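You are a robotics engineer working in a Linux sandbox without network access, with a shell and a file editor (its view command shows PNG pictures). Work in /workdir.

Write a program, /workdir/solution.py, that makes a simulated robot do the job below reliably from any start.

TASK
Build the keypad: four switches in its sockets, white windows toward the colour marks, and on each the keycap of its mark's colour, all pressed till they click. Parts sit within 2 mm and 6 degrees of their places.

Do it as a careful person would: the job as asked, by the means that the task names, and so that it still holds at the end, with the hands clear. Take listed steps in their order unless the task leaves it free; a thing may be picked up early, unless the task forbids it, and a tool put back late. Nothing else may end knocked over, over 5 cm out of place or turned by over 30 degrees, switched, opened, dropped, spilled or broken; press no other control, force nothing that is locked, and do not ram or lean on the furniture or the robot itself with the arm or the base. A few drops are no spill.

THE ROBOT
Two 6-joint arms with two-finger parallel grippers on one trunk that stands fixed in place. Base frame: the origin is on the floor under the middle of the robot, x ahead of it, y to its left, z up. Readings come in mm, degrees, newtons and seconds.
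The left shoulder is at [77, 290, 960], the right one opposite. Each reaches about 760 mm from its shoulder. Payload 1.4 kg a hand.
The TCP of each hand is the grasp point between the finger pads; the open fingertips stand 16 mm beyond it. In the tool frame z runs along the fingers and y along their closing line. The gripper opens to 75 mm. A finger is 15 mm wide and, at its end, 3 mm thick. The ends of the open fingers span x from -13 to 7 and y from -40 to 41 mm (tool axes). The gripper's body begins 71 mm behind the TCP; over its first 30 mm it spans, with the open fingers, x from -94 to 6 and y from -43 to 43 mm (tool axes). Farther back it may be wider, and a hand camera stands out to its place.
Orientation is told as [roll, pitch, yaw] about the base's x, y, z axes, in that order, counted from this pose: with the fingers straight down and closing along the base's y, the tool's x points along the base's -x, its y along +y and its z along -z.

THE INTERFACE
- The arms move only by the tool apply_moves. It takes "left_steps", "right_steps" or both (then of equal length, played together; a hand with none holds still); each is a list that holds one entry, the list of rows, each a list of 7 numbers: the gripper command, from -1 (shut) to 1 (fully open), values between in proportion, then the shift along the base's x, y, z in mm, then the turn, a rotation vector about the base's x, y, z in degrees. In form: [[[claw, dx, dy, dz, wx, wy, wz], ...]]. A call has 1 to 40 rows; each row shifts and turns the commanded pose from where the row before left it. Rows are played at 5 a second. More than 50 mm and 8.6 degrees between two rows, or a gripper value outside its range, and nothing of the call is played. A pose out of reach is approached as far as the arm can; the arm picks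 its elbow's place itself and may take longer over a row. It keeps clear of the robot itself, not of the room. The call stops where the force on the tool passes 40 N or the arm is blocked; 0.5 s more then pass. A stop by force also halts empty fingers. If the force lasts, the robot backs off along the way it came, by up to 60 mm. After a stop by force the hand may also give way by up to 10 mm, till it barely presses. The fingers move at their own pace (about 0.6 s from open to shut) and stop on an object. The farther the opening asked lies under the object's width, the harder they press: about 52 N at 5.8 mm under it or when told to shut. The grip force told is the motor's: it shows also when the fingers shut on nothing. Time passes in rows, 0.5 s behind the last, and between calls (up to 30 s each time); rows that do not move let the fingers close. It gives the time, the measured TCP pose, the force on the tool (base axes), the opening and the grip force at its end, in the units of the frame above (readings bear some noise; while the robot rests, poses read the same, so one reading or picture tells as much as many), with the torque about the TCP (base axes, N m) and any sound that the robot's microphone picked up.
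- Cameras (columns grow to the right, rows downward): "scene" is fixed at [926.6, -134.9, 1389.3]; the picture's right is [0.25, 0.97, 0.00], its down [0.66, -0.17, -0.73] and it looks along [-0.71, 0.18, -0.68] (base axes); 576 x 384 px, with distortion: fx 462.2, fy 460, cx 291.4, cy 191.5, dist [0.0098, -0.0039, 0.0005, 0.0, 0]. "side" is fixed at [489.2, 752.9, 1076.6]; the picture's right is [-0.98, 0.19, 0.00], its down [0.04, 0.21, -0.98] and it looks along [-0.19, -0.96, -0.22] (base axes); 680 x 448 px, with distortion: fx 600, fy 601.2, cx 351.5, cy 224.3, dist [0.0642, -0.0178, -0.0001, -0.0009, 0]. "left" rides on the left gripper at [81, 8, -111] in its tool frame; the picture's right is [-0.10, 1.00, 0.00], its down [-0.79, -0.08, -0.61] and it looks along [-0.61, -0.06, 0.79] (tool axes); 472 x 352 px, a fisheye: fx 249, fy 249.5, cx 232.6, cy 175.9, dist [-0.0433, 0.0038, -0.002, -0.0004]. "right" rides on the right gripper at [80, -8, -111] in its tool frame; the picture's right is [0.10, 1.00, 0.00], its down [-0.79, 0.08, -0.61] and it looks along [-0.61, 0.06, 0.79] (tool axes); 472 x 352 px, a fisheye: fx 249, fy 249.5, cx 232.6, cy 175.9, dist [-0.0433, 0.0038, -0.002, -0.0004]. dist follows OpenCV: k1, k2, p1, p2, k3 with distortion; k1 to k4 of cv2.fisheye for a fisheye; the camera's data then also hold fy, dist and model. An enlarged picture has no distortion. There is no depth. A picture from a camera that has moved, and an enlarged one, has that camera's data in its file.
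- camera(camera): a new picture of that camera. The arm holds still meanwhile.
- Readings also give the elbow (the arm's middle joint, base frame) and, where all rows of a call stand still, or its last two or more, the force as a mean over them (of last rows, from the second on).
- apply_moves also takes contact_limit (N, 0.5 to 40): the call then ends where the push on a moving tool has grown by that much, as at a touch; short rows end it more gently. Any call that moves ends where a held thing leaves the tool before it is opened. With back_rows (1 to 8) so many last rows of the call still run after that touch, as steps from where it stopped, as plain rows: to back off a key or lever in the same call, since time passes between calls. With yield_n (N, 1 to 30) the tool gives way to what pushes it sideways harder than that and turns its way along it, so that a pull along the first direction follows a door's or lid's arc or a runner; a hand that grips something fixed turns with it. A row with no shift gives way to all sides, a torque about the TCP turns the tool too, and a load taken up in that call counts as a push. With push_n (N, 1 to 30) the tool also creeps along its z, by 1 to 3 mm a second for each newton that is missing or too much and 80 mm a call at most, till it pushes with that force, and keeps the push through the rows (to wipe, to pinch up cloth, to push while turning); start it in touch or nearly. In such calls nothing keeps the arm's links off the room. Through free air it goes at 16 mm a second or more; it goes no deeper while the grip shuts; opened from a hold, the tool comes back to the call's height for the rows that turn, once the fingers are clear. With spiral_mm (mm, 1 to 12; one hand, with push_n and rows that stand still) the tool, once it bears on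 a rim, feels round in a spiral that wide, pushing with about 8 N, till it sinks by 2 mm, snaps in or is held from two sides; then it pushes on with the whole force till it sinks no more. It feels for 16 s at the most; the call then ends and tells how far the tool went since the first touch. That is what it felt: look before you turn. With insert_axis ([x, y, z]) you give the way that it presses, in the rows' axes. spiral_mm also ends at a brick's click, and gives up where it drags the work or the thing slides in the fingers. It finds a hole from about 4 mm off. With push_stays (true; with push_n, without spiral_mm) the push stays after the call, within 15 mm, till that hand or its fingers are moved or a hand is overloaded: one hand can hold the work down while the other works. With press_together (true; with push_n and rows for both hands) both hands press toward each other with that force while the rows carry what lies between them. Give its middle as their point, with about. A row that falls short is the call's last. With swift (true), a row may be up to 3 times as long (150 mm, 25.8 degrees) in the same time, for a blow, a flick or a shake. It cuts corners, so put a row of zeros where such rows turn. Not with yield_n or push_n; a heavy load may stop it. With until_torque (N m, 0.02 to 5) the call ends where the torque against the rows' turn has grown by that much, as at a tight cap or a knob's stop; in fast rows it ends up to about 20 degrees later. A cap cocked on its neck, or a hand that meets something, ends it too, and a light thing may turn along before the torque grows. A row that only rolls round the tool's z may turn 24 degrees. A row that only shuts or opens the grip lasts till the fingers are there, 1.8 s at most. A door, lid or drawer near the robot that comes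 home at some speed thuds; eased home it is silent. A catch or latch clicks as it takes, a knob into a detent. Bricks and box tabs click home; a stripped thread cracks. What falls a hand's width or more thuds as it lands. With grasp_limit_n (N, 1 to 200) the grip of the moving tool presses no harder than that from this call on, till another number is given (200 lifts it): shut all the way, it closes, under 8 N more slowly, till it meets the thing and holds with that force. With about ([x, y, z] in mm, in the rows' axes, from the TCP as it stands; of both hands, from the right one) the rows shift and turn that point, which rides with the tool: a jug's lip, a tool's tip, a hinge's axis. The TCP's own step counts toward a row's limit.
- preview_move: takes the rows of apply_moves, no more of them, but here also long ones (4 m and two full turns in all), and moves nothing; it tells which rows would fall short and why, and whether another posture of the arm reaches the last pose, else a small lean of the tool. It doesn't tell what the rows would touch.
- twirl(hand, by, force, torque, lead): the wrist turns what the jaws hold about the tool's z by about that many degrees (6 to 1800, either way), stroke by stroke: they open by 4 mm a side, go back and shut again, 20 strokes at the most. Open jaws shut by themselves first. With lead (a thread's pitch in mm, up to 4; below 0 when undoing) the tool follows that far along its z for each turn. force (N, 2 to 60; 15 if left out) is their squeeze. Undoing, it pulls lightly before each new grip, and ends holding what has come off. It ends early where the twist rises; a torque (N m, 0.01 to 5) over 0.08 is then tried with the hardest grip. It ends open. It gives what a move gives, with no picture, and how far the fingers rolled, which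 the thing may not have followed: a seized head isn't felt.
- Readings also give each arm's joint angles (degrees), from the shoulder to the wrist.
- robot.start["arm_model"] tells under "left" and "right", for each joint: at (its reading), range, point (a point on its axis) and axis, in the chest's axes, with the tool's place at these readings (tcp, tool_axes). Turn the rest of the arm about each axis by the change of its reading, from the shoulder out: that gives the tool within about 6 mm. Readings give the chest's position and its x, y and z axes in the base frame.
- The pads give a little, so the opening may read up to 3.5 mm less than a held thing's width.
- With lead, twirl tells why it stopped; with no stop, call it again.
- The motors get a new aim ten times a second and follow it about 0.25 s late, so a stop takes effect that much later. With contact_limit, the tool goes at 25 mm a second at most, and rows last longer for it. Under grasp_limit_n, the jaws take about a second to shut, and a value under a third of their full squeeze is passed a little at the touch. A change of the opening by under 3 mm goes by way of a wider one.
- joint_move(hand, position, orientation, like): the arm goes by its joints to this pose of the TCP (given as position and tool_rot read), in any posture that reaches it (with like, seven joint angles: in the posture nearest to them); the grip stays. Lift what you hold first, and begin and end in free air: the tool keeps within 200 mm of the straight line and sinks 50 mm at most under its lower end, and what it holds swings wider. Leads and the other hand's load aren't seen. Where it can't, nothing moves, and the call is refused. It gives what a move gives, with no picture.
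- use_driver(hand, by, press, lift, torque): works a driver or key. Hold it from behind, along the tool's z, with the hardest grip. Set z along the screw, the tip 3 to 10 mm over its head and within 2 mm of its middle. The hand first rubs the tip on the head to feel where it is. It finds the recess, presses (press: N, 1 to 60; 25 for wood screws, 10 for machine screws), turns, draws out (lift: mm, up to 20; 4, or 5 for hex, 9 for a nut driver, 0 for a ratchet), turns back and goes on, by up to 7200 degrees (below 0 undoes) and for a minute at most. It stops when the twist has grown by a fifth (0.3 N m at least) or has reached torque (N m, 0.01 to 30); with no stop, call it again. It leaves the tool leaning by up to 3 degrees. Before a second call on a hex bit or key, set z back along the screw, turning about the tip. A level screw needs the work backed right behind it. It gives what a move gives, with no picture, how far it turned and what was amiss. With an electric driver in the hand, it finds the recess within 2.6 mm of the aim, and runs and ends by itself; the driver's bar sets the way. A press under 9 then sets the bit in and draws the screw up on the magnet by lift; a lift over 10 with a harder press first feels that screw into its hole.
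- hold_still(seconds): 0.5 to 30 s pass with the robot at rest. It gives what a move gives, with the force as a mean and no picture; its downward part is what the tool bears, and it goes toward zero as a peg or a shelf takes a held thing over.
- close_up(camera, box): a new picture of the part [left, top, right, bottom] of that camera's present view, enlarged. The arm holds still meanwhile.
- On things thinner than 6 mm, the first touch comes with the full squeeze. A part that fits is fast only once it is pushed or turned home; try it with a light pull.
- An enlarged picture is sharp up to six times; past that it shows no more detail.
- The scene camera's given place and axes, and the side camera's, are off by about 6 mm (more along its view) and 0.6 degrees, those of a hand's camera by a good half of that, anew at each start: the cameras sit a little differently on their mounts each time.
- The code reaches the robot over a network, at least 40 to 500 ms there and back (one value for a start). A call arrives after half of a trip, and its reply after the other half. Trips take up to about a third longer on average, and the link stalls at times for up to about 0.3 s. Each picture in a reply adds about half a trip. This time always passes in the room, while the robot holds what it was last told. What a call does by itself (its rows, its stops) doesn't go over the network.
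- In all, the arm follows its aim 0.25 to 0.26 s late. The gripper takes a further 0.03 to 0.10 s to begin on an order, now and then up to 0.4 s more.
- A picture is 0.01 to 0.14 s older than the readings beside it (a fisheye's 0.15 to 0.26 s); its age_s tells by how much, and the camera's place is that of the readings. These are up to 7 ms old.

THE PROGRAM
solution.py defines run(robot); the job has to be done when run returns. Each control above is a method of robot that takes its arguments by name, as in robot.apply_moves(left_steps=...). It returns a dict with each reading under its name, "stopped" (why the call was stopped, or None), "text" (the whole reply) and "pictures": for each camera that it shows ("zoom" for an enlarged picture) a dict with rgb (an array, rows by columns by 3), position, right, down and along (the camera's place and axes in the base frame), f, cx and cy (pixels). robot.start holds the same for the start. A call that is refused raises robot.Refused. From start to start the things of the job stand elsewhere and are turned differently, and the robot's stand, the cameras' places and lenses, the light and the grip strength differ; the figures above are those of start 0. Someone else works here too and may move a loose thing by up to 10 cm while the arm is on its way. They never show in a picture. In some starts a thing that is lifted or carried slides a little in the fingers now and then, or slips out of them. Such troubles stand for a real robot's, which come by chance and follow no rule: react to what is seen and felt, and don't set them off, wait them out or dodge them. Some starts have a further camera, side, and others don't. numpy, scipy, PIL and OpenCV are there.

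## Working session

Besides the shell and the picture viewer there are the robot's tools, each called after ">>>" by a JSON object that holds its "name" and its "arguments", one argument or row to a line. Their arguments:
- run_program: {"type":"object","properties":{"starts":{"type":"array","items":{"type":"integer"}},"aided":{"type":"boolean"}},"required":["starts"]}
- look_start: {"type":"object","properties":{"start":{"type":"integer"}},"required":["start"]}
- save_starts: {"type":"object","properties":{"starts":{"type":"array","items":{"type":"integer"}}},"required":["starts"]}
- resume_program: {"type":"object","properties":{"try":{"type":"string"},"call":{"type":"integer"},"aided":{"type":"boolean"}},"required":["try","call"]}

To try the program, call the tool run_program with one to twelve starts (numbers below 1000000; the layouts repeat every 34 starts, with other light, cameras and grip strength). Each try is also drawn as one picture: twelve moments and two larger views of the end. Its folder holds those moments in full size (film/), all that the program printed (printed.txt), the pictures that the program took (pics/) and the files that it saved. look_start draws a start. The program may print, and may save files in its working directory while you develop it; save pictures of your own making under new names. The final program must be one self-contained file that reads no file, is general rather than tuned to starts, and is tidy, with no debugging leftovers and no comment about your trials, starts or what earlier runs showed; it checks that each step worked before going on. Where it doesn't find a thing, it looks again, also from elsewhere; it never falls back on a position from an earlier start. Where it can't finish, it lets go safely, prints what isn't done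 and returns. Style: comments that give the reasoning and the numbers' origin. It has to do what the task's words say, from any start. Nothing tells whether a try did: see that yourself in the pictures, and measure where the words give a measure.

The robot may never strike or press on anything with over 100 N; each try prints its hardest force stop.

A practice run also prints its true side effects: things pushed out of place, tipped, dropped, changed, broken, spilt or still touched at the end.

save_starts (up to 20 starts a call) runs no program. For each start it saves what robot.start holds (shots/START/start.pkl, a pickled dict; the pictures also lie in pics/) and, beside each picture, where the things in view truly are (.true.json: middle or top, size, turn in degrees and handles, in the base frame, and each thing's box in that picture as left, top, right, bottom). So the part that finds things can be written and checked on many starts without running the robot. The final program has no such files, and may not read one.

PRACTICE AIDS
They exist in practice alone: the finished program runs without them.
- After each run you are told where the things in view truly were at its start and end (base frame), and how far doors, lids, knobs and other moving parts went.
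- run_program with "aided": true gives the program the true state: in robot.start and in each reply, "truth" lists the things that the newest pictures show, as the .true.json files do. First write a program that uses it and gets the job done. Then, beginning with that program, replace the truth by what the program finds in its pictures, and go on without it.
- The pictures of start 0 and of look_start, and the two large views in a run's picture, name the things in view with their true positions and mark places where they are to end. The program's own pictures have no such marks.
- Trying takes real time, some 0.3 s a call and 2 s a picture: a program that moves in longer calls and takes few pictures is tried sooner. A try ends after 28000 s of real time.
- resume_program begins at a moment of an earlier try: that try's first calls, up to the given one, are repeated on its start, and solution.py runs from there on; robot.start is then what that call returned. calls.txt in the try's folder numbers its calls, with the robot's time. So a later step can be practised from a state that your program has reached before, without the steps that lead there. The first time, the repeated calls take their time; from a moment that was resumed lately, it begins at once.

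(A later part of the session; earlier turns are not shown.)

>>> {"name": "run_program", "arguments": {
  "starts": [3415,3416,3417,3418,3419,68020,68021,68022,68023,68024,500017,777777]
}}

```text
start 3415: the program ran to its end; ended at 1840 s after 889 calls; force stops 0; side effects: none; picture: runs/037_start3415/film.png
truly, at the start (base frame, mm): keypad case middle [526.0, -92.0, 759.0], turned -47.0 degrees; key switch middle [426.0, 147.0, 759.0], turned -91.0 degrees; key switch middle [493.0, 94.0, 759.0], turned -36.0 degrees; key switch middle [555.0, 116.0, 759.0], turned -171.0 degrees; key switch middle [613.0, -98.0, 759.0], turned -60.0 degrees; green keycap middle [441.0, 99.0, 755.0], turned -123.0 degrees; red keycap middle [507.0, 133.0, 755.0], turned -142.0 degrees; blue keycap middle [647.0, 4.0, 755.0], turned -57.0 degrees; yellow keycap middle [424.0, -12.0, 755.0], turned -105.0 degrees; pair of tweezers middle [304.0, 518.0, 755.0], turned -89.0 degrees; tweezer leg middle [311.0, 507.0, 755.0], turned to -0.0 degrees (shut 0.0, open 4.0); swivel cap middle [304.0, 586.0, 758.0], turned to -0.0 degrees (shut 0.0, open 360.0); inner frame middle [344.0, 566.0, 757.0], turned -78.0 degrees; flex contact pad middle [263.0, 650.0, 783.0], turned to 1.5 degrees (shut 0.0, open 50.0); ribbon loop middle [229.0, 649.0, 781.0], turned to -0.0 degrees (shut 0.0, open 50.0); ribbon cable middle [210.0, 644.0, 777.0], turned to 0.1 degrees (shut 0.0, open 50.0)
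truly, at the end (base frame, mm): keypad case middle [530.0, -91.0, 759.0], turned -47.0 degrees; key switch middle [515.0, -65.0, 769.0], turned -48.0 degrees; key switch middle [528.0, -79.0, 769.0], turned -47.0 degrees; key switch middle [541.0, -93.0, 769.0], turned -47.0 degrees; key switch middle [554.0, -108.0, 769.0], turned -47.0 degrees; green keycap middle [515.0, -65.0, 779.0], turned 132.0 degrees; red keycap middle [528.0, -79.0, 779.0], turned 133.0 degrees; blue keycap middle [647.0, 4.0, 755.0], turned -57.0 degrees; yellow keycap middle [554.0, -108.0, 779.0], turned 41.0 degrees; pair of tweezers middle [304.0, 518.0, 755.0], turned -89.0 degrees; tweezer leg middle [311.0, 507.0, 755.0], turned to -0.0 degrees (shut 0.0, open 4.0); inner frame middle [344.0, 566.0, 757.0], turned -78.0 degrees; swivel cap middle [304.0, 586.0, 758.0], turned to -0.0 degrees (shut 0.0, open 360.0); red circuit board middle [555.0, 244.0, 753.0], turned -45.0 degrees; red screwdriver middle [320.0, 643.0, 757.0], turned -106.0 degrees; flex contact pad middle [263.0, 650.0, 783.0], turned to 1.5 degrees (shut 0.0, open 50.0)
truly, parts that move: tweezer leg turns from 0 (shut) to 4 (open) degrees: -0 at the start, -0 to -0 on the way, -0 at the end; swivel cap turns from 0 (shut) to 360 (open) degrees: -0 at the start, -0 to -0 on the way, -0 at the end; flex contact pad turns from 0 (shut) to 50 (open) degrees: 1.5 at the start, 1.5 to 1.5 on the way, 1.5 at the end; ribbon loop turns from 0 (shut) to 50 (open) degrees: -0 at the start, -0 to -0 on the way, -0 at the end; ribbon cable turns from 0 (shut) to 50 (open) degrees: 0.1 at the start, 0.1 to 0.1 on the way, 0.1 at the end; test key slides from 0 (shut) to 2 (open) mm: -0 at the start, -0 to -0 on the way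, -0 at the end; heat key slides from 0 (shut) to 2 (open) mm: -0 at the start, -0 to -0 on the way, -0 at the end; top pedestal drawer slides from 0 (shut) to 455 (open) mm: 0 at the start, 0 to 0 on the way, 0 at the end
Setback: the fingers do not get round the switch
Setback: the blue keycap is not where it was
Setback: the fingers do not get round the blue keycap
Setback: the blue keycap is not where it was
Setback: the blue keycap is not where it was
Setback: the blue keycap is not where it was
Setback: the blue keycap is not where it was
Setback: the blue keycap is not where it was
Setback: the blue keycap is not where it was
Setback: the blue keycap is not where it was
Setback: the blue keycap is not where it was
Setback: the blue keycap is not where it was
Setback: the blue keycap is not where it was
Setback: the blue keycap is not where it was
Setback: the blue keycap is not where it was
Setback: the blue keycap is not where it was
Setback: the blue keycap is not where it was
Setback: the blue keycap is not where it was
Setback: the blue keycap is not where it was
Setback: the blue keycap is not where it was
Setback: the blue keycap is not where it was
Not seated: blue keycap

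start 3416: the program ran to its end; ended at 863 s after 489 calls; force stops 0; side effects: none; picture: runs/037_start3416/film.png
truly, at the start (base frame, mm): keypad case middle [479.0, -40.0, 759.0], turned 163.0 degrees; key switch middle [600.0, 30.0, 759.0], turned 142.0 degrees; key switch middle [392.0, 68.0, 759.0], turned -173.0 degrees; key switch middle [446.0, 52.0, 759.0], turned -169.0 degrees; key switch middle [600.0, -104.0, 759.0], turned 78.0 degrees; green keycap middle [586.0, 98.0, 755.0], turned -75.0 degrees; red keycap middle [450.0, 168.0, 755.0], turned -14.0 degrees; blue keycap middle [490.0, 119.0, 755.0], turned -163.0 degrees; yellow keycap middle [555.0, 155.0, 755.0], turned -16.0 degrees; red circuit board middle [555.0, 244.0, 753.0], turned -45.0 degrees; switch holder middle [571.0, -1.0, 754.0], turned -45.0 degrees; antistatic brush middle [617.0, 158.0, 758.0], turned -37.0 degrees; pair of tweezers middle [304.0, 518.0, 755.0], turned -89.0 degrees; tweezer leg middle [311.0, 507.0, 755.0], turned to -0.0 degrees (shut 0.0, open 4.0)
truly, at the end (base frame, mm): keypad case middle [479.0, -41.0, 759.0], turned 163.0 degrees; key switch middle [486.0, -51.0, 769.0], turned 163.0 degrees; key switch middle [449.0, -40.0, 769.0], turned 163.0 degrees; key switch middle [468.0, -45.0, 769.0], turned 163.0 degrees; key switch middle [504.0, -56.0, 769.0], turned 164.0 degrees; green keycap middle [504.0, -56.0, 779.0], turned -106.0 degrees; red keycap middle [486.0, -51.0, 779.0], turned -107.0 degrees; blue keycap middle [468.0, -45.0, 779.0], turned 161.0 degrees; yellow keycap middle [449.0, -40.0, 779.0], turned -18.0 degrees; pair of tweezers middle [304.0, 518.0, 755.0], turned -89.0 degrees; tweezer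 leg middle [311.0, 507.0, 755.0], turned to -0.0 degrees (shut 0.0, open 4.0); inner frame middle [344.0, 566.0, 757.0], turned -78.0 degrees; swivel cap middle [304.0, 586.0, 758.0], turned to -0.0 degrees (shut 0.0, open 360.0); red circuit board middle [555.0, 244.0, 753.0], turned -45.0 degrees; red screwdriver middle [320.0, 643.0, 757.0], turned -106.0 degrees; flex contact pad middle [263.0, 650.0, 783.0], turned to 1.5 degrees (shut 0.0, open 50.0)
truly, parts that move: tweezer leg turns from 0 (shut) to 4 (open) degrees: -0 at the start, -0 to -0 on the way, -0 at the end; test key slides from 0 (shut) to 2 (open) mm: -0 at the start, -0 to -0 on the way, -0 at the end; heat key slides from 0 (shut) to 2 (open) mm: -0 at the start, -0 to -0 on the way, -0 at the end; swivel cap turns from 0 (shut) to 360 (open) degrees: -0 at the start, -0 to -0 on the way, -0 at the end; flex contact pad turns from 0 (shut) to 50 (open) degrees: 1.5 at the start, 1.5 to 1.5 on the way, 1.5 at the end; top pedestal drawer slides from 0 (shut) to 455 (open) mm: 0 at the start, 0 to 0 on the way, 0 at the end
All four switches and keycaps are home.

start 3417: the program ran to its end; ended at 891 s after 516 calls; force stops 0; side effects: none; picture: runs/037_start3417/film.png
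truly, at the start (base frame, mm): keypad case middle [575.0, 37.0, 759.0], turned 72.0 degrees; key switch middle [413.0, -27.0, 759.0], turned -50.0 degrees; key switch middle [509.0, -57.0, 759.0], turned -69.0 degrees; key switch middle [354.0, 8.0, 759.0], turned 34.0 degrees; key switch middle [464.0, 49.0, 759.0], turned -22.0 degrees; green keycap middle [434.0, 83.0, 755.0], turned 166.0 degrees; red keycap middle [320.0, -43.0, 755.0], turned 170.0 degrees; blue keycap middle [277.0, -63.0, 755.0], turned 22.0 degrees; yellow keycap middle [462.0, -106.0, 755.0], turned 55.0 degrees; switch holder middle [423.0, -76.0, 754.0], turned -135.0 degrees; parts tray middle [500.0, -224.0, 758.0], turned -135.0 degrees; antistatic brush middle [583.0, -121.0, 758.0], turned -127.0 degrees; heat key middle [568.0, -262.0, 770.0], slid to -0.0 (shut 0.0, open 2.0); red circuit board middle [668.0, -60.0, 753.0], turned -135.0 degrees; screen warmer middle [681.0, -256.0, 761.0], turned -135.0 degrees
truly, at the end (base frame, mm): keypad case middle [573.0, 30.0, 759.0], turned 75.0 degrees; key switch middle [564.0, 23.0, 769.0], turned 75.0 degrees; key switch middle [574.0, 60.0, 769.0], turned 75.0 degrees; key switch middle [559.0, 4.0, 769.0], turned 75.0 degrees; key switch middle [569.0, 41.0, 769.0], turned 75.0 degrees; green keycap middle [559.0, 4.0, 779.0], turned -103.0 degrees; red keycap middle [564.0, 23.0, 779.0], turned 165.0 degrees; blue keycap middle [569.0, 41.0, 779.0], turned -15.0 degrees; yellow keycap middle [574.0, 60.0, 779.0], turned 75.0 degrees; parts tray middle [500.0, -224.0, 758.0], turned -135.0 degrees; heat key middle [568.0, -262.0, 770.0], slid to -0.0 (shut 0.0, open 2.0); switch holder middle [423.0, -76.0, 754.0], turned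 -135.0 degrees; antistatic brush middle [583.0, -121.0, 758.0], turned -127.0 degrees; screen warmer middle [681.0, -256.0, 761.0], turned -135.0 degrees
truly, parts that move: heat key slides from 0 (shut) to 2 (open) mm: -0 at the start, -0 to -0 on the way, -0 at the end; tweezer leg turns from 0 (shut) to 4 (open) degrees: -0 at the start, -0 to -0 on the way, -0 at the end; top pedestal drawer slides from 0 (shut) to 455 (open) mm: 0 at the start, 0 to 0 on the way, 0 at the end; test key slides from 0 (shut) to 2 (open) mm: -0 at the start, -0 to -0 on the way, -0 at the end
Setback: the yellow keycap does not go in
All four switches and keycaps are home.

start 3418: the program ran to its end; ended at 832 s after 503 calls; force stops 0; side effects: none; picture: runs/037_start3418/film.png
truly, at the start (base frame, mm): keypad case middle [370.0, 79.0, 759.0], turned -158.0 degrees; key switch middle [569.0, 62.0, 759.0], turned 65.0 degrees; key switch middle [381.0, -58.0, 759.0], turned 39.0 degrees; key switch middle [438.0, -94.0, 759.0], turned 9.0 degrees; key switch middle [473.0, 61.0, 759.0], turned -62.0 degrees; green keycap middle [581.0, -24.0, 755.0], turned -10.0 degrees; red keycap middle [520.0, 13.0, 755.0], turned 72.0 degrees; blue keycap middle [624.0, -16.0, 755.0], turned 50.0 degrees; yellow keycap middle [342.0, -50.0, 755.0], turned 164.0 degrees; parts tray middle [345.0, -162.0, 758.0], turned 180.0 degrees; heat key middle [366.0, -237.0, 770.0], slid to -0.0 (shut 0.0, open 2.0); switch holder middle [395.0, -3.0, 754.0], turned 180.0 degrees; antistatic brush middle [476.0, -148.0, 758.0], turned -172.0 degrees; screen warmer middle [450.0, -313.0, 761.0], turned 180.0 degrees; red circuit board middle [580.0, -165.0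, 753.0], turned 180.0 degrees; screen cloth middle [368.0, -498.0, 753.0], its own corners [[446.0, -425.0, 752.0], [300.0, -421.0, 754.0], [291.0, -567.0, 753.0], [438.0, -571.0, 753.0]], 100% lying open
truly, at the end (base frame, mm): keypad case middle [371.0, 78.0, 759.0], turned -160.0 degrees; key switch middle [400.0, 81.0, 769.0], turned -160.0 degrees; key switch middle [346.0, 61.0, 769.0], turned -160.0 degrees; key switch middle [364.0, 68.0, 769.0], turned -159.0 degrees; key switch middle [382.0, 75.0, 769.0], turned -158.0 degrees; green keycap middle [400.0, 81.0, 779.0], turned 19.0 degrees; red keycap middle [382.0, 75.0, 779.0], turned 111.0 degrees; blue keycap middle [364.0, 68.0, 779.0], turned 110.0 degrees; yellow keycap middle [346.0, 61.0, 779.0], turned -160.0 degrees; heat key middle [366.0, -237.0, 770.0], slid to -0.0 (shut 0.0, open 2.0); screen warmer middle [450.0, -313.0, 761.0], turned 180.0 degrees; parts tray middle [345.0, -162.0, 758.0], turned 180.0 degrees; screen cloth middle [368.0, -498.0, 753.0], its own corners [[446.0, -425.0, 752.0], [300.0, -421.0, 754.0], [291.0, -567.0, 753.0], [438.0, -571.0, 753.0]], 100% lying open; antistatic brush middle [476.0, -148.0, 758.0], turned -172.0 degrees; red circuit board middle [580.0, -165.0, 753.0], turned 180.0 degrees; switch holder middle [395.0, -3.0, 754.0], turned 180.0 degrees
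truly, parts that move: heat key slides from 0 (shut) to 2 (open) mm: -0 at the start, -0 to -0 on the way, -0 at the end; top pedestal drawer slides from 0 (shut) to 455 (open) mm: 0 at the start, 0 to 0 on the way, 0 at the end; test key slides from 0 (shut) to 2 (open) mm: -0 at the start, -0 to -0 on the way, -0 at the end
Setback: the switch is not where it was
All four switches and keycaps are home.

start 3419: the program ran to its end; ended at 842 s after 504 calls; force stops 0; side effects: none; picture: runs/037_start3419/film.png
truly, at the start (base frame, mm): keypad case middle [463.0, 46.0, 759.0], turned -164.0 degrees; key switch middle [557.0, -10.0, 759.0], turned -70.0 degrees; key switch middle [380.0, 102.0, 759.0], turned 21.0 degrees; key switch middle [537.0, -42.0, 759.0], turned 1.0 degrees; key switch middle [552.0, 161.0, 759.0], turned -113.0 degrees; green keycap middle [415.0, 145.0, 755.0], turned 90.0 degrees; red keycap middle [530.0, 220.0, 755.0], turned -139.0 degrees; blue keycap middle [611.0, 148.0, 755.0], turned 43.0 degrees; yellow keycap middle [467.0, 260.0, 755.0], turned 66.0 degrees; red circuit board middle [520.0, 350.0, 753.0], turned -45.0 degrees; switch holder middle [536.0, 105.0, 754.0], turned -45.0 degrees; antistatic brush middle [581.0, 264.0, 758.0], turned -37.0 degrees; pair of tweezers middle [269.0, 625.0, 755.0], turned -89.0 degrees; tweezer leg middle [275.0, 613.0, 755.0], turned to -0.0 degrees (shut 0.0, open 4.0); test key middle [573.0, 540.0, 768.0], slid to -0.0 (shut 0.0, open 2.0)
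truly, at the end (base frame, mm): keypad case middle [464.0, 45.0, 759.0], turned -165.0 degrees; key switch middle [493.0, 46.0, 769.0], turned -165.0 degrees; key switch middle [456.0, 36.0, 769.0], turned -165.0 degrees; key switch middle [475.0, 41.0, 769.0], turned -165.0 degrees; key switch middle [438.0, 31.0, 769.0], turned -165.0 degrees; green keycap middle [493.0, 46.0, 779.0], turned -164.0 degrees; red keycap middle [475.0, 41.0, 779.0], turned -164.0 degrees; blue keycap middle [456.0, 36.0, 779.0], turned 104.0 degrees; yellow keycap middle [438.0, 31.0, 779.0], turned 15.0 degrees; red circuit board middle [520.0, 350.0, 753.0], turned -45.0 degrees; pair of tweezers middle [269.0, 625.0, 755.0], turned -89.0 degrees; tweezer leg middle [275.0, 613.0, 755.0], turned to -0.0 degrees (shut 0.0, open 4.0); antistatic brush middle [581.0, 264.0, 758.0], turned -37.0 degrees; switch holder middle [536.0, 105.0, 754.0], turned -45.0 degrees; inner frame middle [308.0, 672.0, 757.0], turned -78.0 degrees; test key middle [573.0, 540.0, 768.0], slid to -0.0 (shut 0.0, open 2.0)
truly, parts that move: tweezer leg turns from 0 (shut) to 4 (open) degrees: -0 at the start, -0 to -0 on the way, -0 at the end; test key slides from 0 (shut) to 2 (open) mm: -0 at the start, -0 to -0 on the way, -0 at the end; heat key slides from 0 (shut) to 2 (open) mm: -0 at the start, -0 to -0 on the way, -0 at the end; top pedestal drawer slides from 0 (shut) to 455 (open) mm: 0 at the start, 0 to 0 on the way, 0 at the end
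Setback: the yellow keycap is not where it was
All four switches and keycaps are home.

start 68020: the program ran to its end; ended at 784 s after 404 calls; force stops 0; side effects: none; picture: runs/037_start68020/film.png
truly, at the start (base frame, mm): keypad case middle [472.0, 130.0, 759.0], turned 60.0 degrees; key switch middle [384.0, 36.0, 759.0], turned 85.0 degrees; key switch middle [411.0, -41.0, 759.0], turned -152.0 degrees; key switch middle [338.0, 31.0, 759.0], turned 129.0 degrees; key switch middle [534.0, -43.0, 759.0], turned 160.0 degrees; green keycap middle [453.0, -151.0, 755.0], turned 3.0 degrees; red keycap middle [341.0, -31.0, 755.0], turned 24.0 degrees; blue keycap middle [341.0, -118.0, 755.0], turned 157.0 degrees; yellow keycap middle [384.0, -144.0, 755.0], turned -7.0 degrees; switch holder middle [453.0, -55.0, 754.0], turned -90.0 degrees; antistatic brush middle [598.0, 26.0, 758.0], turned -82.0 degrees; red circuit board middle [615.0, 130.0, 753.0], turned -90.0 degrees; parts tray middle [612.0, -105.0, 758.0], turned -90.0 degrees; heat key middle [687.0, -84.0, 770.0], slid to -0.0 (shut 0.0, open 2.0)
truly, at the end (base frame, mm): keypad case middle [471.0, 129.0, 759.0], turned 61.0 degrees; key switch middle [470.0, 141.0, 769.0], turned 61.0 degrees; key switch middle [479.0, 157.0, 769.0], turned 61.0 degrees; key switch middle [460.0, 124.0, 769.0], turned 61.0 degrees; key switch middle [451.0, 107.0, 769.0], turned 60.0 degrees; green keycap middle [451.0, 107.0, 779.0], turned -30.0 degrees; red keycap middle [460.0, 124.0, 779.0], turned -30.0 degrees; blue keycap middle [470.0, 141.0, 779.0], turned -120.0 degrees; yellow keycap middle [479.0, 157.0, 779.0], turned 151.0 degrees; switch holder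 middle [453.0, -55.0, 754.0], turned -90.0 degrees; pair of tweezers middle [632.0, 501.0, 755.0], turned -134.0 degrees; tweezer leg middle [628.0, 488.0, 755.0], turned to -0.0 degrees (shut 0.0, open 4.0); red circuit board middle [615.0, 130.0, 753.0], turned -90.0 degrees; parts tray middle [612.0, -105.0, 758.0], turned -90.0 degrees
truly, parts that move: heat key slides from 0 (shut) to 2 (open) mm: -0 at the start, -0 to -0 on the way, -0 at the end; tweezer leg turns from 0 (shut) to 4 (open) degrees: -0 at the start, -0 to -0 on the way, -0 at the end; top pedestal drawer slides from 0 (shut) to 455 (open) mm: 0 at the start, 0 to 0 on the way, 0 at the end
All four switches and keycaps are home.

start 68021: the program ran to its end; ended at 794 s after 412 calls; force stops 0; side effects: none; picture: runs/037_start68021/film.png
truly, at the start (base frame, mm): keypad case middle [434.0, 121.0, 759.0], turned -49.0 degrees; key switch middle [381.0, 312.0, 759.0], turned -9.0 degrees; key switch middle [540.0, 195.0, 759.0], turned 180.0 degrees; key switch middle [348.0, 122.0, 759.0], turned -130.0 degrees; key switch middle [346.0, 255.0, 759.0], turned 107.0 degrees; green keycap middle [472.0, 27.0, 755.0], turned -23.0 degrees; red keycap middle [341.0, 189.0, 755.0], turned 99.0 degrees; blue keycap middle [560.0, 139.0, 755.0], turned -125.0 degrees; yellow keycap middle [420.0, 55.0, 755.0], turned -13.0 degrees; red circuit board middle [484.0, 385.0, 753.0], turned -45.0 degrees; switch holder middle [501.0, 140.0, 754.0], turned -45.0 degrees; antistatic brush middle [546.0, 300.0, 758.0], turned -37.0 degrees; pair of tweezers middle [234.0, 660.0, 755.0], turned -89.0 degrees; tweezer leg middle [240.0, 648.0, 755.0], turned to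 -0.0 degrees (shut 0.0, open 4.0); parts tray middle [648.0, 217.0, 758.0], turned -45.0 degrees; test key middle [538.0, 575.0, 768.0], slid to -0.0 (shut 0.0, open 2.0)
truly, at the end (base frame, mm): keypad case middle [434.0, 121.0, 759.0], turned -50.0 degrees; key switch middle [458.0, 104.0, 769.0], turned -50.0 degrees; key switch middle [421.0, 148.0, 769.0], turned -51.0 degrees; key switch middle [446.0, 119.0, 769.0], turned -49.0 degrees; key switch middle [433.0, 133.0, 769.0], turned -50.0 degrees; green keycap middle [421.0, 148.0, 779.0], turned -139.0 degrees; red keycap middle [433.0, 133.0, 779.0], turned 131.0 degrees; blue keycap middle [446.0, 119.0, 779.0], turned -141.0 degrees; yellow keycap middle [458.0, 104.0, 779.0], turned 40.0 degrees; red circuit board middle [484.0, 385.0, 753.0], turned -45.0 degrees; antistatic brush middle [546.0, 300.0, 758.0], turned -37.0 degrees; switch holder middle [501.0, 140.0, 754.0], turned -45.0 degrees; tweezer leg middle [240.0, 648.0, 755.0], turned to -0.0 degrees (shut 0.0, open 4.0); pair of tweezers middle [234.0, 660.0, 755.0], turned -89.0 degrees; test key middle [538.0, 575.0, 768.0], slid to -0.0 (shut 0.0, open 2.0); parts tray middle [648.0, 217.0, 758.0], turned -45.0 degrees
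truly, parts that move: tweezer leg turns from 0 (shut) to 4 (open) degrees: -0 at the start, -0 to -0 on the way, -0 at the end; test key slides from 0 (shut) to 2 (open) mm: -0 at the start, -0 to -0 on the way, -0 at the end; heat key slides from 0 (shut) to 2 (open) mm: -0 at the start, -0 to -0 on the way, -0 at the end; top pedestal drawer slides from 0 (shut) to 455 (open) mm: 0 at the start, 0 to 0 on the way, 0 at the end
All four switches and keycaps are home.

start 68022: the program ran to its end; ended at 764 s after 486 calls; force stops 0; side effects: none; picture: runs/037_start68022/film.png
truly, at the start (base frame, mm): keypad case middle [532.0, 7.0, 759.0], turned 124.0 degrees; key switch middle [405.0, 165.0, 759.0], turned -82.0 degrees; key switch middle [597.0, 106.0, 759.0], turned -136.0 degrees; key switch middle [626.0, 134.0, 759.0], turned 42.0 degrees; key switch middle [564.0, 163.0, 759.0], turned 32.0 degrees; green keycap middle [414.0, 253.0, 755.0], turned 14.0 degrees; red keycap middle [337.0, 197.0, 755.0], turned -136.0 degrees; blue keycap middle [355.0, 241.0, 755.0], turned 176.0 degrees; yellow keycap middle [385.0, 205.0, 755.0], turned 11.0 degrees; switch holder middle [536.0, 105.0, 754.0], turned -45.0 degrees; red circuit board middle [520.0, 350.0, 753.0], turned -45.0 degrees; antistatic brush middle [581.0, 265.0, 758.0], turned -37.0 degrees; parts tray middle [684.0, 182.0, 758.0], turned -45.0 degrees; heat key middle [722.0, 250.0, 770.0], slid to -0.0 (shut 0.0, open 2.0)
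truly, at the end (base frame, mm): keypad case middle [533.0, 4.0, 759.0], turned 125.0 degrees; key switch middle [522.0, 8.0, 769.0], turned 125.0 degrees; key switch middle [511.0, 24.0, 769.0], turned 124.0 degrees; key switch middle [543.0, -24.0, 769.0], turned 124.0 degrees; key switch middle [532.0, -8.0, 769.0], turned 125.0 degrees; green keycap middle [543.0, -24.0, 779.0], turned 35.0 degrees; red keycap middle [532.0, -8.0, 779.0], turned 125.0 degrees; blue keycap middle [522.0, 8.0, 779.0], turned 33.0 degrees; yellow keycap middle [511.0, 24.0, 779.0], turned -56.0 degrees; red circuit board middle [520.0, 350.0, 753.0], turned -45.0 degrees; pair of tweezers middle [269.0, 625.0, 755.0], turned -89.0 degrees; tweezer leg middle [275.0, 613.0, 755.0], turned to -0.0 degrees (shut 0.0, open 4.0); antistatic brush middle [581.0, 265.0, 758.0], turned -37.0 degrees; switch holder middle [536.0, 105.0, 754.0], turned -45.0 degrees; test key middle [573.0, 540.0, 768.0], slid to -0.0 (shut 0.0, open 2.0); inner frame middle [308.0, 672.0, 757.0], turned -78.0 degrees
truly, parts that move: heat key slides from 0 (shut) to 2 (open) mm: -0 at the start, -0 to -0 on the way, -0 at the end; top pedestal drawer slides from 0 (shut) to 455 (open) mm: 0 at the start, 0 to 0 on the way, 0 at the end; tweezer leg turns from 0 (shut) to 4 (open) degrees: -0 at the start, -0 to -0 on the way, -0 at the end; test key slides from 0 (shut) to 2 (open) mm: -0 at the start, -0 to -0 on the way, -0 at the end
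All four switches and keycaps are home.

start 68023: the program ran to its end; ended at 1807 s after 907 calls; force stops 0; side effects: kp cap3 on the floor; picture: runs/037_start68023/film.png
truly, at the start (base frame, mm): keypad case middle [392.0, -57.0, 759.0], turned -88.0 degrees; key switch middle [511.0, -23.0, 759.0], turned 23.0 degrees; key switch middle [423.0, 154.0, 759.0], turned 173.0 degrees; key switch middle [393.0, 108.0, 759.0], turned 161.0 degrees; key switch middle [477.0, -154.0, 759.0], turned 117.0 degrees; green keycap middle [347.0, 103.0, 755.0], turned 106.0 degrees; red keycap middle [539.0, -160.0, 755.0], turned 43.0 degrees; blue keycap middle [324.0, 26.0, 755.0], turned 153.0 degrees; yellow keycap middle [502.0, -89.0, 755.0], turned 5.0 degrees; switch holder middle [453.0, -55.0, 754.0], turned -90.0 degrees; antistatic brush middle [598.0, 26.0, 758.0], turned -82.0 degrees; red circuit board middle [615.0, 130.0, 753.0], turned -90.0 degrees; parts tray middle [612.0, -105.0, 758.0], turned -90.0 degrees
truly, at the end (base frame, mm): keypad case middle [392.0, -58.0, 759.0], turned -88.0 degrees; key switch middle [399.0, -48.0, 769.0], turned -88.0 degrees; key switch middle [398.0, -29.0, 769.0], turned -88.0 degrees; key switch middle [400.0, -67.0, 769.0], turned -88.0 degrees; key switch middle [400.0, -86.0, 769.0], turned -88.0 degrees; green keycap middle [398.0, -29.0, 779.0], turned 92.0 degrees; red keycap middle [399.0, -48.0, 779.0], turned 92.0 degrees; blue keycap middle [400.0, -67.0, 779.0], turned 93.0 degrees; yellow keycap middle [602.0, -358.0, 9.0], turned 141.0 degrees; switch holder middle [453.0, -55.0, 754.0], turned -90.0 degrees; pair of tweezers middle [632.0, 501.0, 755.0], turned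 -134.0 degrees; red circuit board middle [615.0, 130.0, 753.0], turned -90.0 degrees; tweezer leg middle [628.0, 488.0, 755.0], turned to -0.0 degrees (shut 0.0, open 4.0); parts tray middle [612.0, -105.0, 758.0], turned -90.0 degrees
truly, parts that move: heat key slides from 0 (shut) to 2 (open) mm: -0 at the start, -0 to -0 on the way, -0 at the end; tweezer leg turns from 0 (shut) to 4 (open) degrees: -0 at the start, -0 to -0 on the way, -0 at the end; top pedestal drawer slides from 0 (shut) to 455 (open) mm: 0 at the start, 0 to 0 on the way, 0 at the end; test key slides from 0 (shut) to 2 (open) mm: -0 at the start, -0 to -0 on the way, -0 at the end; swivel cap turns from 0 (shut) to 360 (open) degrees: -0 at the start, -0 to -0 on the way, -0 at the end
Setback: the right arm stopped: stopped in row 31 (right hand): the held thing left the tool; the commanded pose is now the measured one
Setback: the yellow keycap is not where it was
Not found: yellow keycap
Setback: no part that is wanted lies within reach
Not found: yellow keycap
Setback: no part that is wanted lies within reach
Not found: yellow keycap
Setback: no part that is wanted lies within reach
Not found: yellow keycap
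Setback: no part that is wanted lies within reach
Not seated: yellow keycap

start 68024: the program ran to its end; ended at 758 s after 426 calls; force stops 0; side effects: none; picture: runs/037_start68024/film.png
truly, at the start (base frame, mm): keypad case middle [449.0, 18.0, 759.0], turned -45.0 degrees; key switch middle [340.0, 191.0, 759.0], turned 5.0 degrees; key switch middle [362.0, 222.0, 759.0], turned -87.0 degrees; key switch middle [358.0, 99.0, 759.0], turned 49.0 degrees; key switch middle [318.0, 108.0, 759.0], turned -25.0 degrees; green keycap middle [512.0, -63.0, 755.0], turned -89.0 degrees; red keycap middle [501.0, 179.0, 755.0], turned -43.0 degrees; blue keycap middle [452.0, -66.0, 755.0], turned -19.0 degrees; yellow keycap middle [379.0, 8.0, 755.0], turned 124.0 degrees; red circuit board middle [484.0, 315.0, 753.0], turned -45.0 degrees; antistatic brush middle [546.0, 229.0, 758.0], turned -37.0 degrees; switch holder middle [501.0, 69.0, 754.0], turned -45.0 degrees; test key middle [538.0, 504.0, 768.0], slid to -0.0 (shut 0.0, open 2.0); tweezer leg middle [240.0, 578.0, 755.0], turned to -0.0 degrees (shut 0.0, open 4.0); pair of tweezers middle [234.0, 589.0, 755.0], turned -89.0 degrees; battery tester middle [539.0, 539.0, 759.0], turned -45.0 degrees
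truly, at the end (base frame, mm): keypad case middle [450.0, 19.0, 759.0], turned -44.0 degrees; key switch middle [461.0, 18.0, 769.0], turned -44.0 degrees; key switch middle [448.0, 31.0, 769.0], turned -44.0 degrees; key switch middle [475.0, 4.0, 769.0], turned -44.0 degrees; key switch middle [434.0, 44.0, 769.0], turned -44.0 degrees; green keycap middle [434.0, 44.0, 779.0], turned 136.0 degrees; red keycap middle [448.0, 31.0, 779.0], turned -44.0 degrees; blue keycap middle [461.0, 18.0, 779.0], turned -44.0 degrees; yellow keycap middle [475.0, 4.0, 779.0], turned -134.0 degrees; red circuit board middle [484.0, 315.0, 753.0], turned -45.0 degrees; tweezer leg middle [240.0, 578.0, 755.0], turned to -0.0 degrees (shut 0.0, open 4.0); pair of tweezers middle [234.0, 589.0, 755.0], turned -89.0 degrees; antistatic brush middle [546.0, 229.0, 758.0], turned -37.0 degrees; test key middle [538.0, 504.0, 768.0], slid to -0.0 (shut 0.0, open 2.0); inner frame middle [273.0, 636.0, 757.0], turned -78.0 degrees; switch holder middle [501.0, 69.0, 754.0], turned -45.0 degrees
truly, parts that move: test key slides from 0 (shut) to 2 (open) mm: -0 at the start, -0 to -0 on the way, -0 at the end; tweezer leg turns from 0 (shut) to 4 (open) degrees: -0 at the start, -0 to -0 on the way, -0 at the end; heat key slides from 0 (shut) to 2 (open) mm: -0 at the start, -0 to -0 on the way, -0 at the end; top pedestal drawer slides from 0 (shut) to 455 (open) mm: 0 at the start, 0 to 0 on the way, 0 at the end
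All four switches and keycaps are home.

start 500017: the program ran to its end; ended at 885 s after 515 calls; force stops 0; side effects: none; picture: runs/037_start500017/film.png
truly, at the start (base frame, mm): keypad case middle [486.0, 51.0, 759.0], turned -43.0 degrees; key switch middle [578.0, 7.0, 759.0], turned 103.0 degrees; key switch middle [378.0, 144.0, 759.0], turned -175.0 degrees; key switch middle [581.0, 206.0, 759.0], turned -60.0 degrees; key switch middle [544.0, -21.0, 759.0], turned 146.0 degrees; green keycap middle [486.0, 215.0, 755.0], turned -150.0 degrees; red keycap middle [432.0, 118.0, 755.0], turned -108.0 degrees; blue keycap middle [431.0, 25.0, 755.0], turned -42.0 degrees; yellow keycap middle [442.0, 181.0, 755.0], turned 21.0 degrees; red circuit board middle [520.0, 350.0, 753.0], turned -45.0 degrees; antistatic brush middle [581.0, 264.0, 758.0], turned -37.0 degrees; switch holder middle [536.0, 105.0, 754.0], turned -45.0 degrees; test key middle [573.0, 540.0, 768.0], slid to -0.0 (shut 0.0, open 2.0); parts tray middle [684.0, 182.0, 758.0], turned -45.0 degrees; tweezer leg middle [275.0, 613.0, 755.0], turned to -0.0 degrees (shut 0.0, open 4.0); pair of tweezers middle [269.0, 625.0, 755.0], turned -89.0 degrees
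truly, at the end (base frame, mm): keypad case middle [494.0, 77.0, 759.0], turned -41.0 degrees; key switch middle [506.0, 76.0, 769.0], turned -41.0 degrees; key switch middle [491.0, 89.0, 769.0], turned -41.0 degrees; key switch middle [520.0, 64.0, 769.0], turned -41.0 degrees; key switch middle [477.0, 101.0, 769.0], turned -41.0 degrees; green keycap middle [477.0, 101.0, 779.0], turned 139.0 degrees; red keycap middle [491.0, 89.0, 779.0], turned -131.0 degrees; blue keycap middle [506.0, 76.0, 779.0], turned 50.0 degrees; yellow keycap middle [520.0, 64.0, 779.0], turned 50.0 degrees; red circuit board middle [520.0, 350.0, 753.0], turned -45.0 degrees; antistatic brush middle [581.0, 264.0, 758.0], turned -37.0 degrees; pair of tweezers middle [269.0, 625.0, 755.0], turned -89.0 degrees; tweezer leg middle [275.0, 613.0, 755.0], turned to -0.0 degrees (shut 0.0, open 4.0); switch holder middle [536.0, 105.0, 754.0], turned -45.0 degrees; test key middle [573.0, 540.0, 768.0], slid to -0.0 (shut 0.0, open 2.0); inner frame middle [308.0, 672.0, 757.0], turned -78.0 degrees
truly, parts that move: test key slides from 0 (shut) to 2 (open) mm: -0 at the start, -0 to -0 on the way, -0 at the end; tweezer leg turns from 0 (shut) to 4 (open) degrees: -0 at the start, -0 to -0 on the way, -0 at the end; heat key slides from 0 (shut) to 2 (open) mm: -0 at the start, -0 to -0 on the way, -0 at the end; top pedestal drawer slides from 0 (shut) to 455 (open) mm: 0 at the start, 0 to 0 on the way, 0 at the end
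All four switches and keycaps are home.

start 777777: the program ran to its end; ended at 672 s after 429 calls; force stops 0; side effects: none; picture: runs/037_start777777/film.png
truly, at the start (base frame, mm): keypad case middle [428.0, -18.0, 759.0], turned -48.0 degrees; key switch middle [486.0, 87.0, 759.0], turned 140.0 degrees; key switch middle [454.0, -106.0, 759.0], turned 54.0 degrees; key switch middle [394.0, -68.0, 759.0], turned -58.0 degrees; key switch middle [340.0, 43.0, 759.0], turned 141.0 degrees; green keycap middle [348.0, 184.0, 755.0], turned -123.0 degrees; red keycap middle [378.0, 97.0, 755.0], turned -72.0 degrees; blue keycap middle [460.0, 123.0, 755.0], turned -108.0 degrees; yellow keycap middle [561.0, -17.0, 755.0], turned 157.0 degrees; switch holder middle [465.0, 34.0, 754.0], turned -45.0 degrees; red circuit board middle [449.0, 279.0, 753.0], turned -45.0 degrees; antistatic brush middle [510.0, 194.0, 758.0], turned -37.0 degrees; parts tray middle [613.0, 111.0, 758.0], turned -45.0 degrees
truly, at the end (base frame, mm): keypad case middle [428.0, -18.0, 759.0], turned -48.0 degrees; key switch middle [414.0, 8.0, 769.0], turned -49.0 degrees; key switch middle [452.0, -35.0, 769.0], turned -48.0 degrees; key switch middle [440.0, -21.0, 769.0], turned -48.0 degrees; key switch middle [427.0, -6.0, 769.0], turned -48.0 degrees; green keycap middle [414.0, 8.0, 779.0], turned -49.0 degrees; red keycap middle [427.0, -6.0, 779.0], turned -48.0 degrees; blue keycap middle [440.0, -21.0, 779.0], turned -49.0 degrees; yellow keycap middle [452.0, -35.0, 779.0], turned 132.0 degrees; red circuit board middle [449.0, 279.0, 753.0], turned -45.0 degrees; test key middle [503.0, 469.0, 768.0], slid to -0.0 (shut 0.0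, open 2.0); tweezer leg middle [205.0, 542.0, 755.0], turned to -0.0 degrees (shut 0.0, open 4.0); pair of tweezers middle [198.0, 554.0, 755.0], turned -89.0 degrees; antistatic brush middle [510.0, 194.0, 758.0], turned -37.0 degrees; battery tester middle [503.0, 504.0, 759.0], turned -45.0 degrees; inner frame middle [237.0, 601.0, 757.0], turned -78.0 degrees
truly, parts that move: test key slides from 0 (shut) to 2 (open) mm: -0 at the start, -0 to -0 on the way, -0 at the end; top pedestal drawer slides from 0 (shut) to 455 (open) mm: 0 at the start, 0 to 0 on the way, 0 at the end; tweezer leg turns from 0 (shut) to 4 (open) degrees: -0 at the start, -0 to -0 on the way, -0 at the end
All four switches and keycaps are home.
```

```bash
cd /workdir; ls; ls runs | tail -20; wc -l src/*.py solution.py; md5sum solution.py
```

```text
dev
pics
runs
shots
solution.py
src
src_v1
src_v2
start0
tab.py
tab2.py
v
036_start245
036_start246
036_start247
036_start248
036_start249
036_start250
036_start251
036_start252
037_start3415
037_start3416
037_start3417
037_start3418
037_start3419
037_start500017
037_start68020
037_start68021
037_start68022
037_start68023
037_start68024
037_start777777
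    74 src/1_pose.py
   120 src/2_shapes.py
   246 src/3_picture.py
   296 src/4_arm.py
   186 src/5_bench.py
   126 src/6_plan.py
   571 src/7_job.py
  1619 solution.py
  3238 total
75dee4c9dbb098059e69dcf7d922e9e4  solution.py
```

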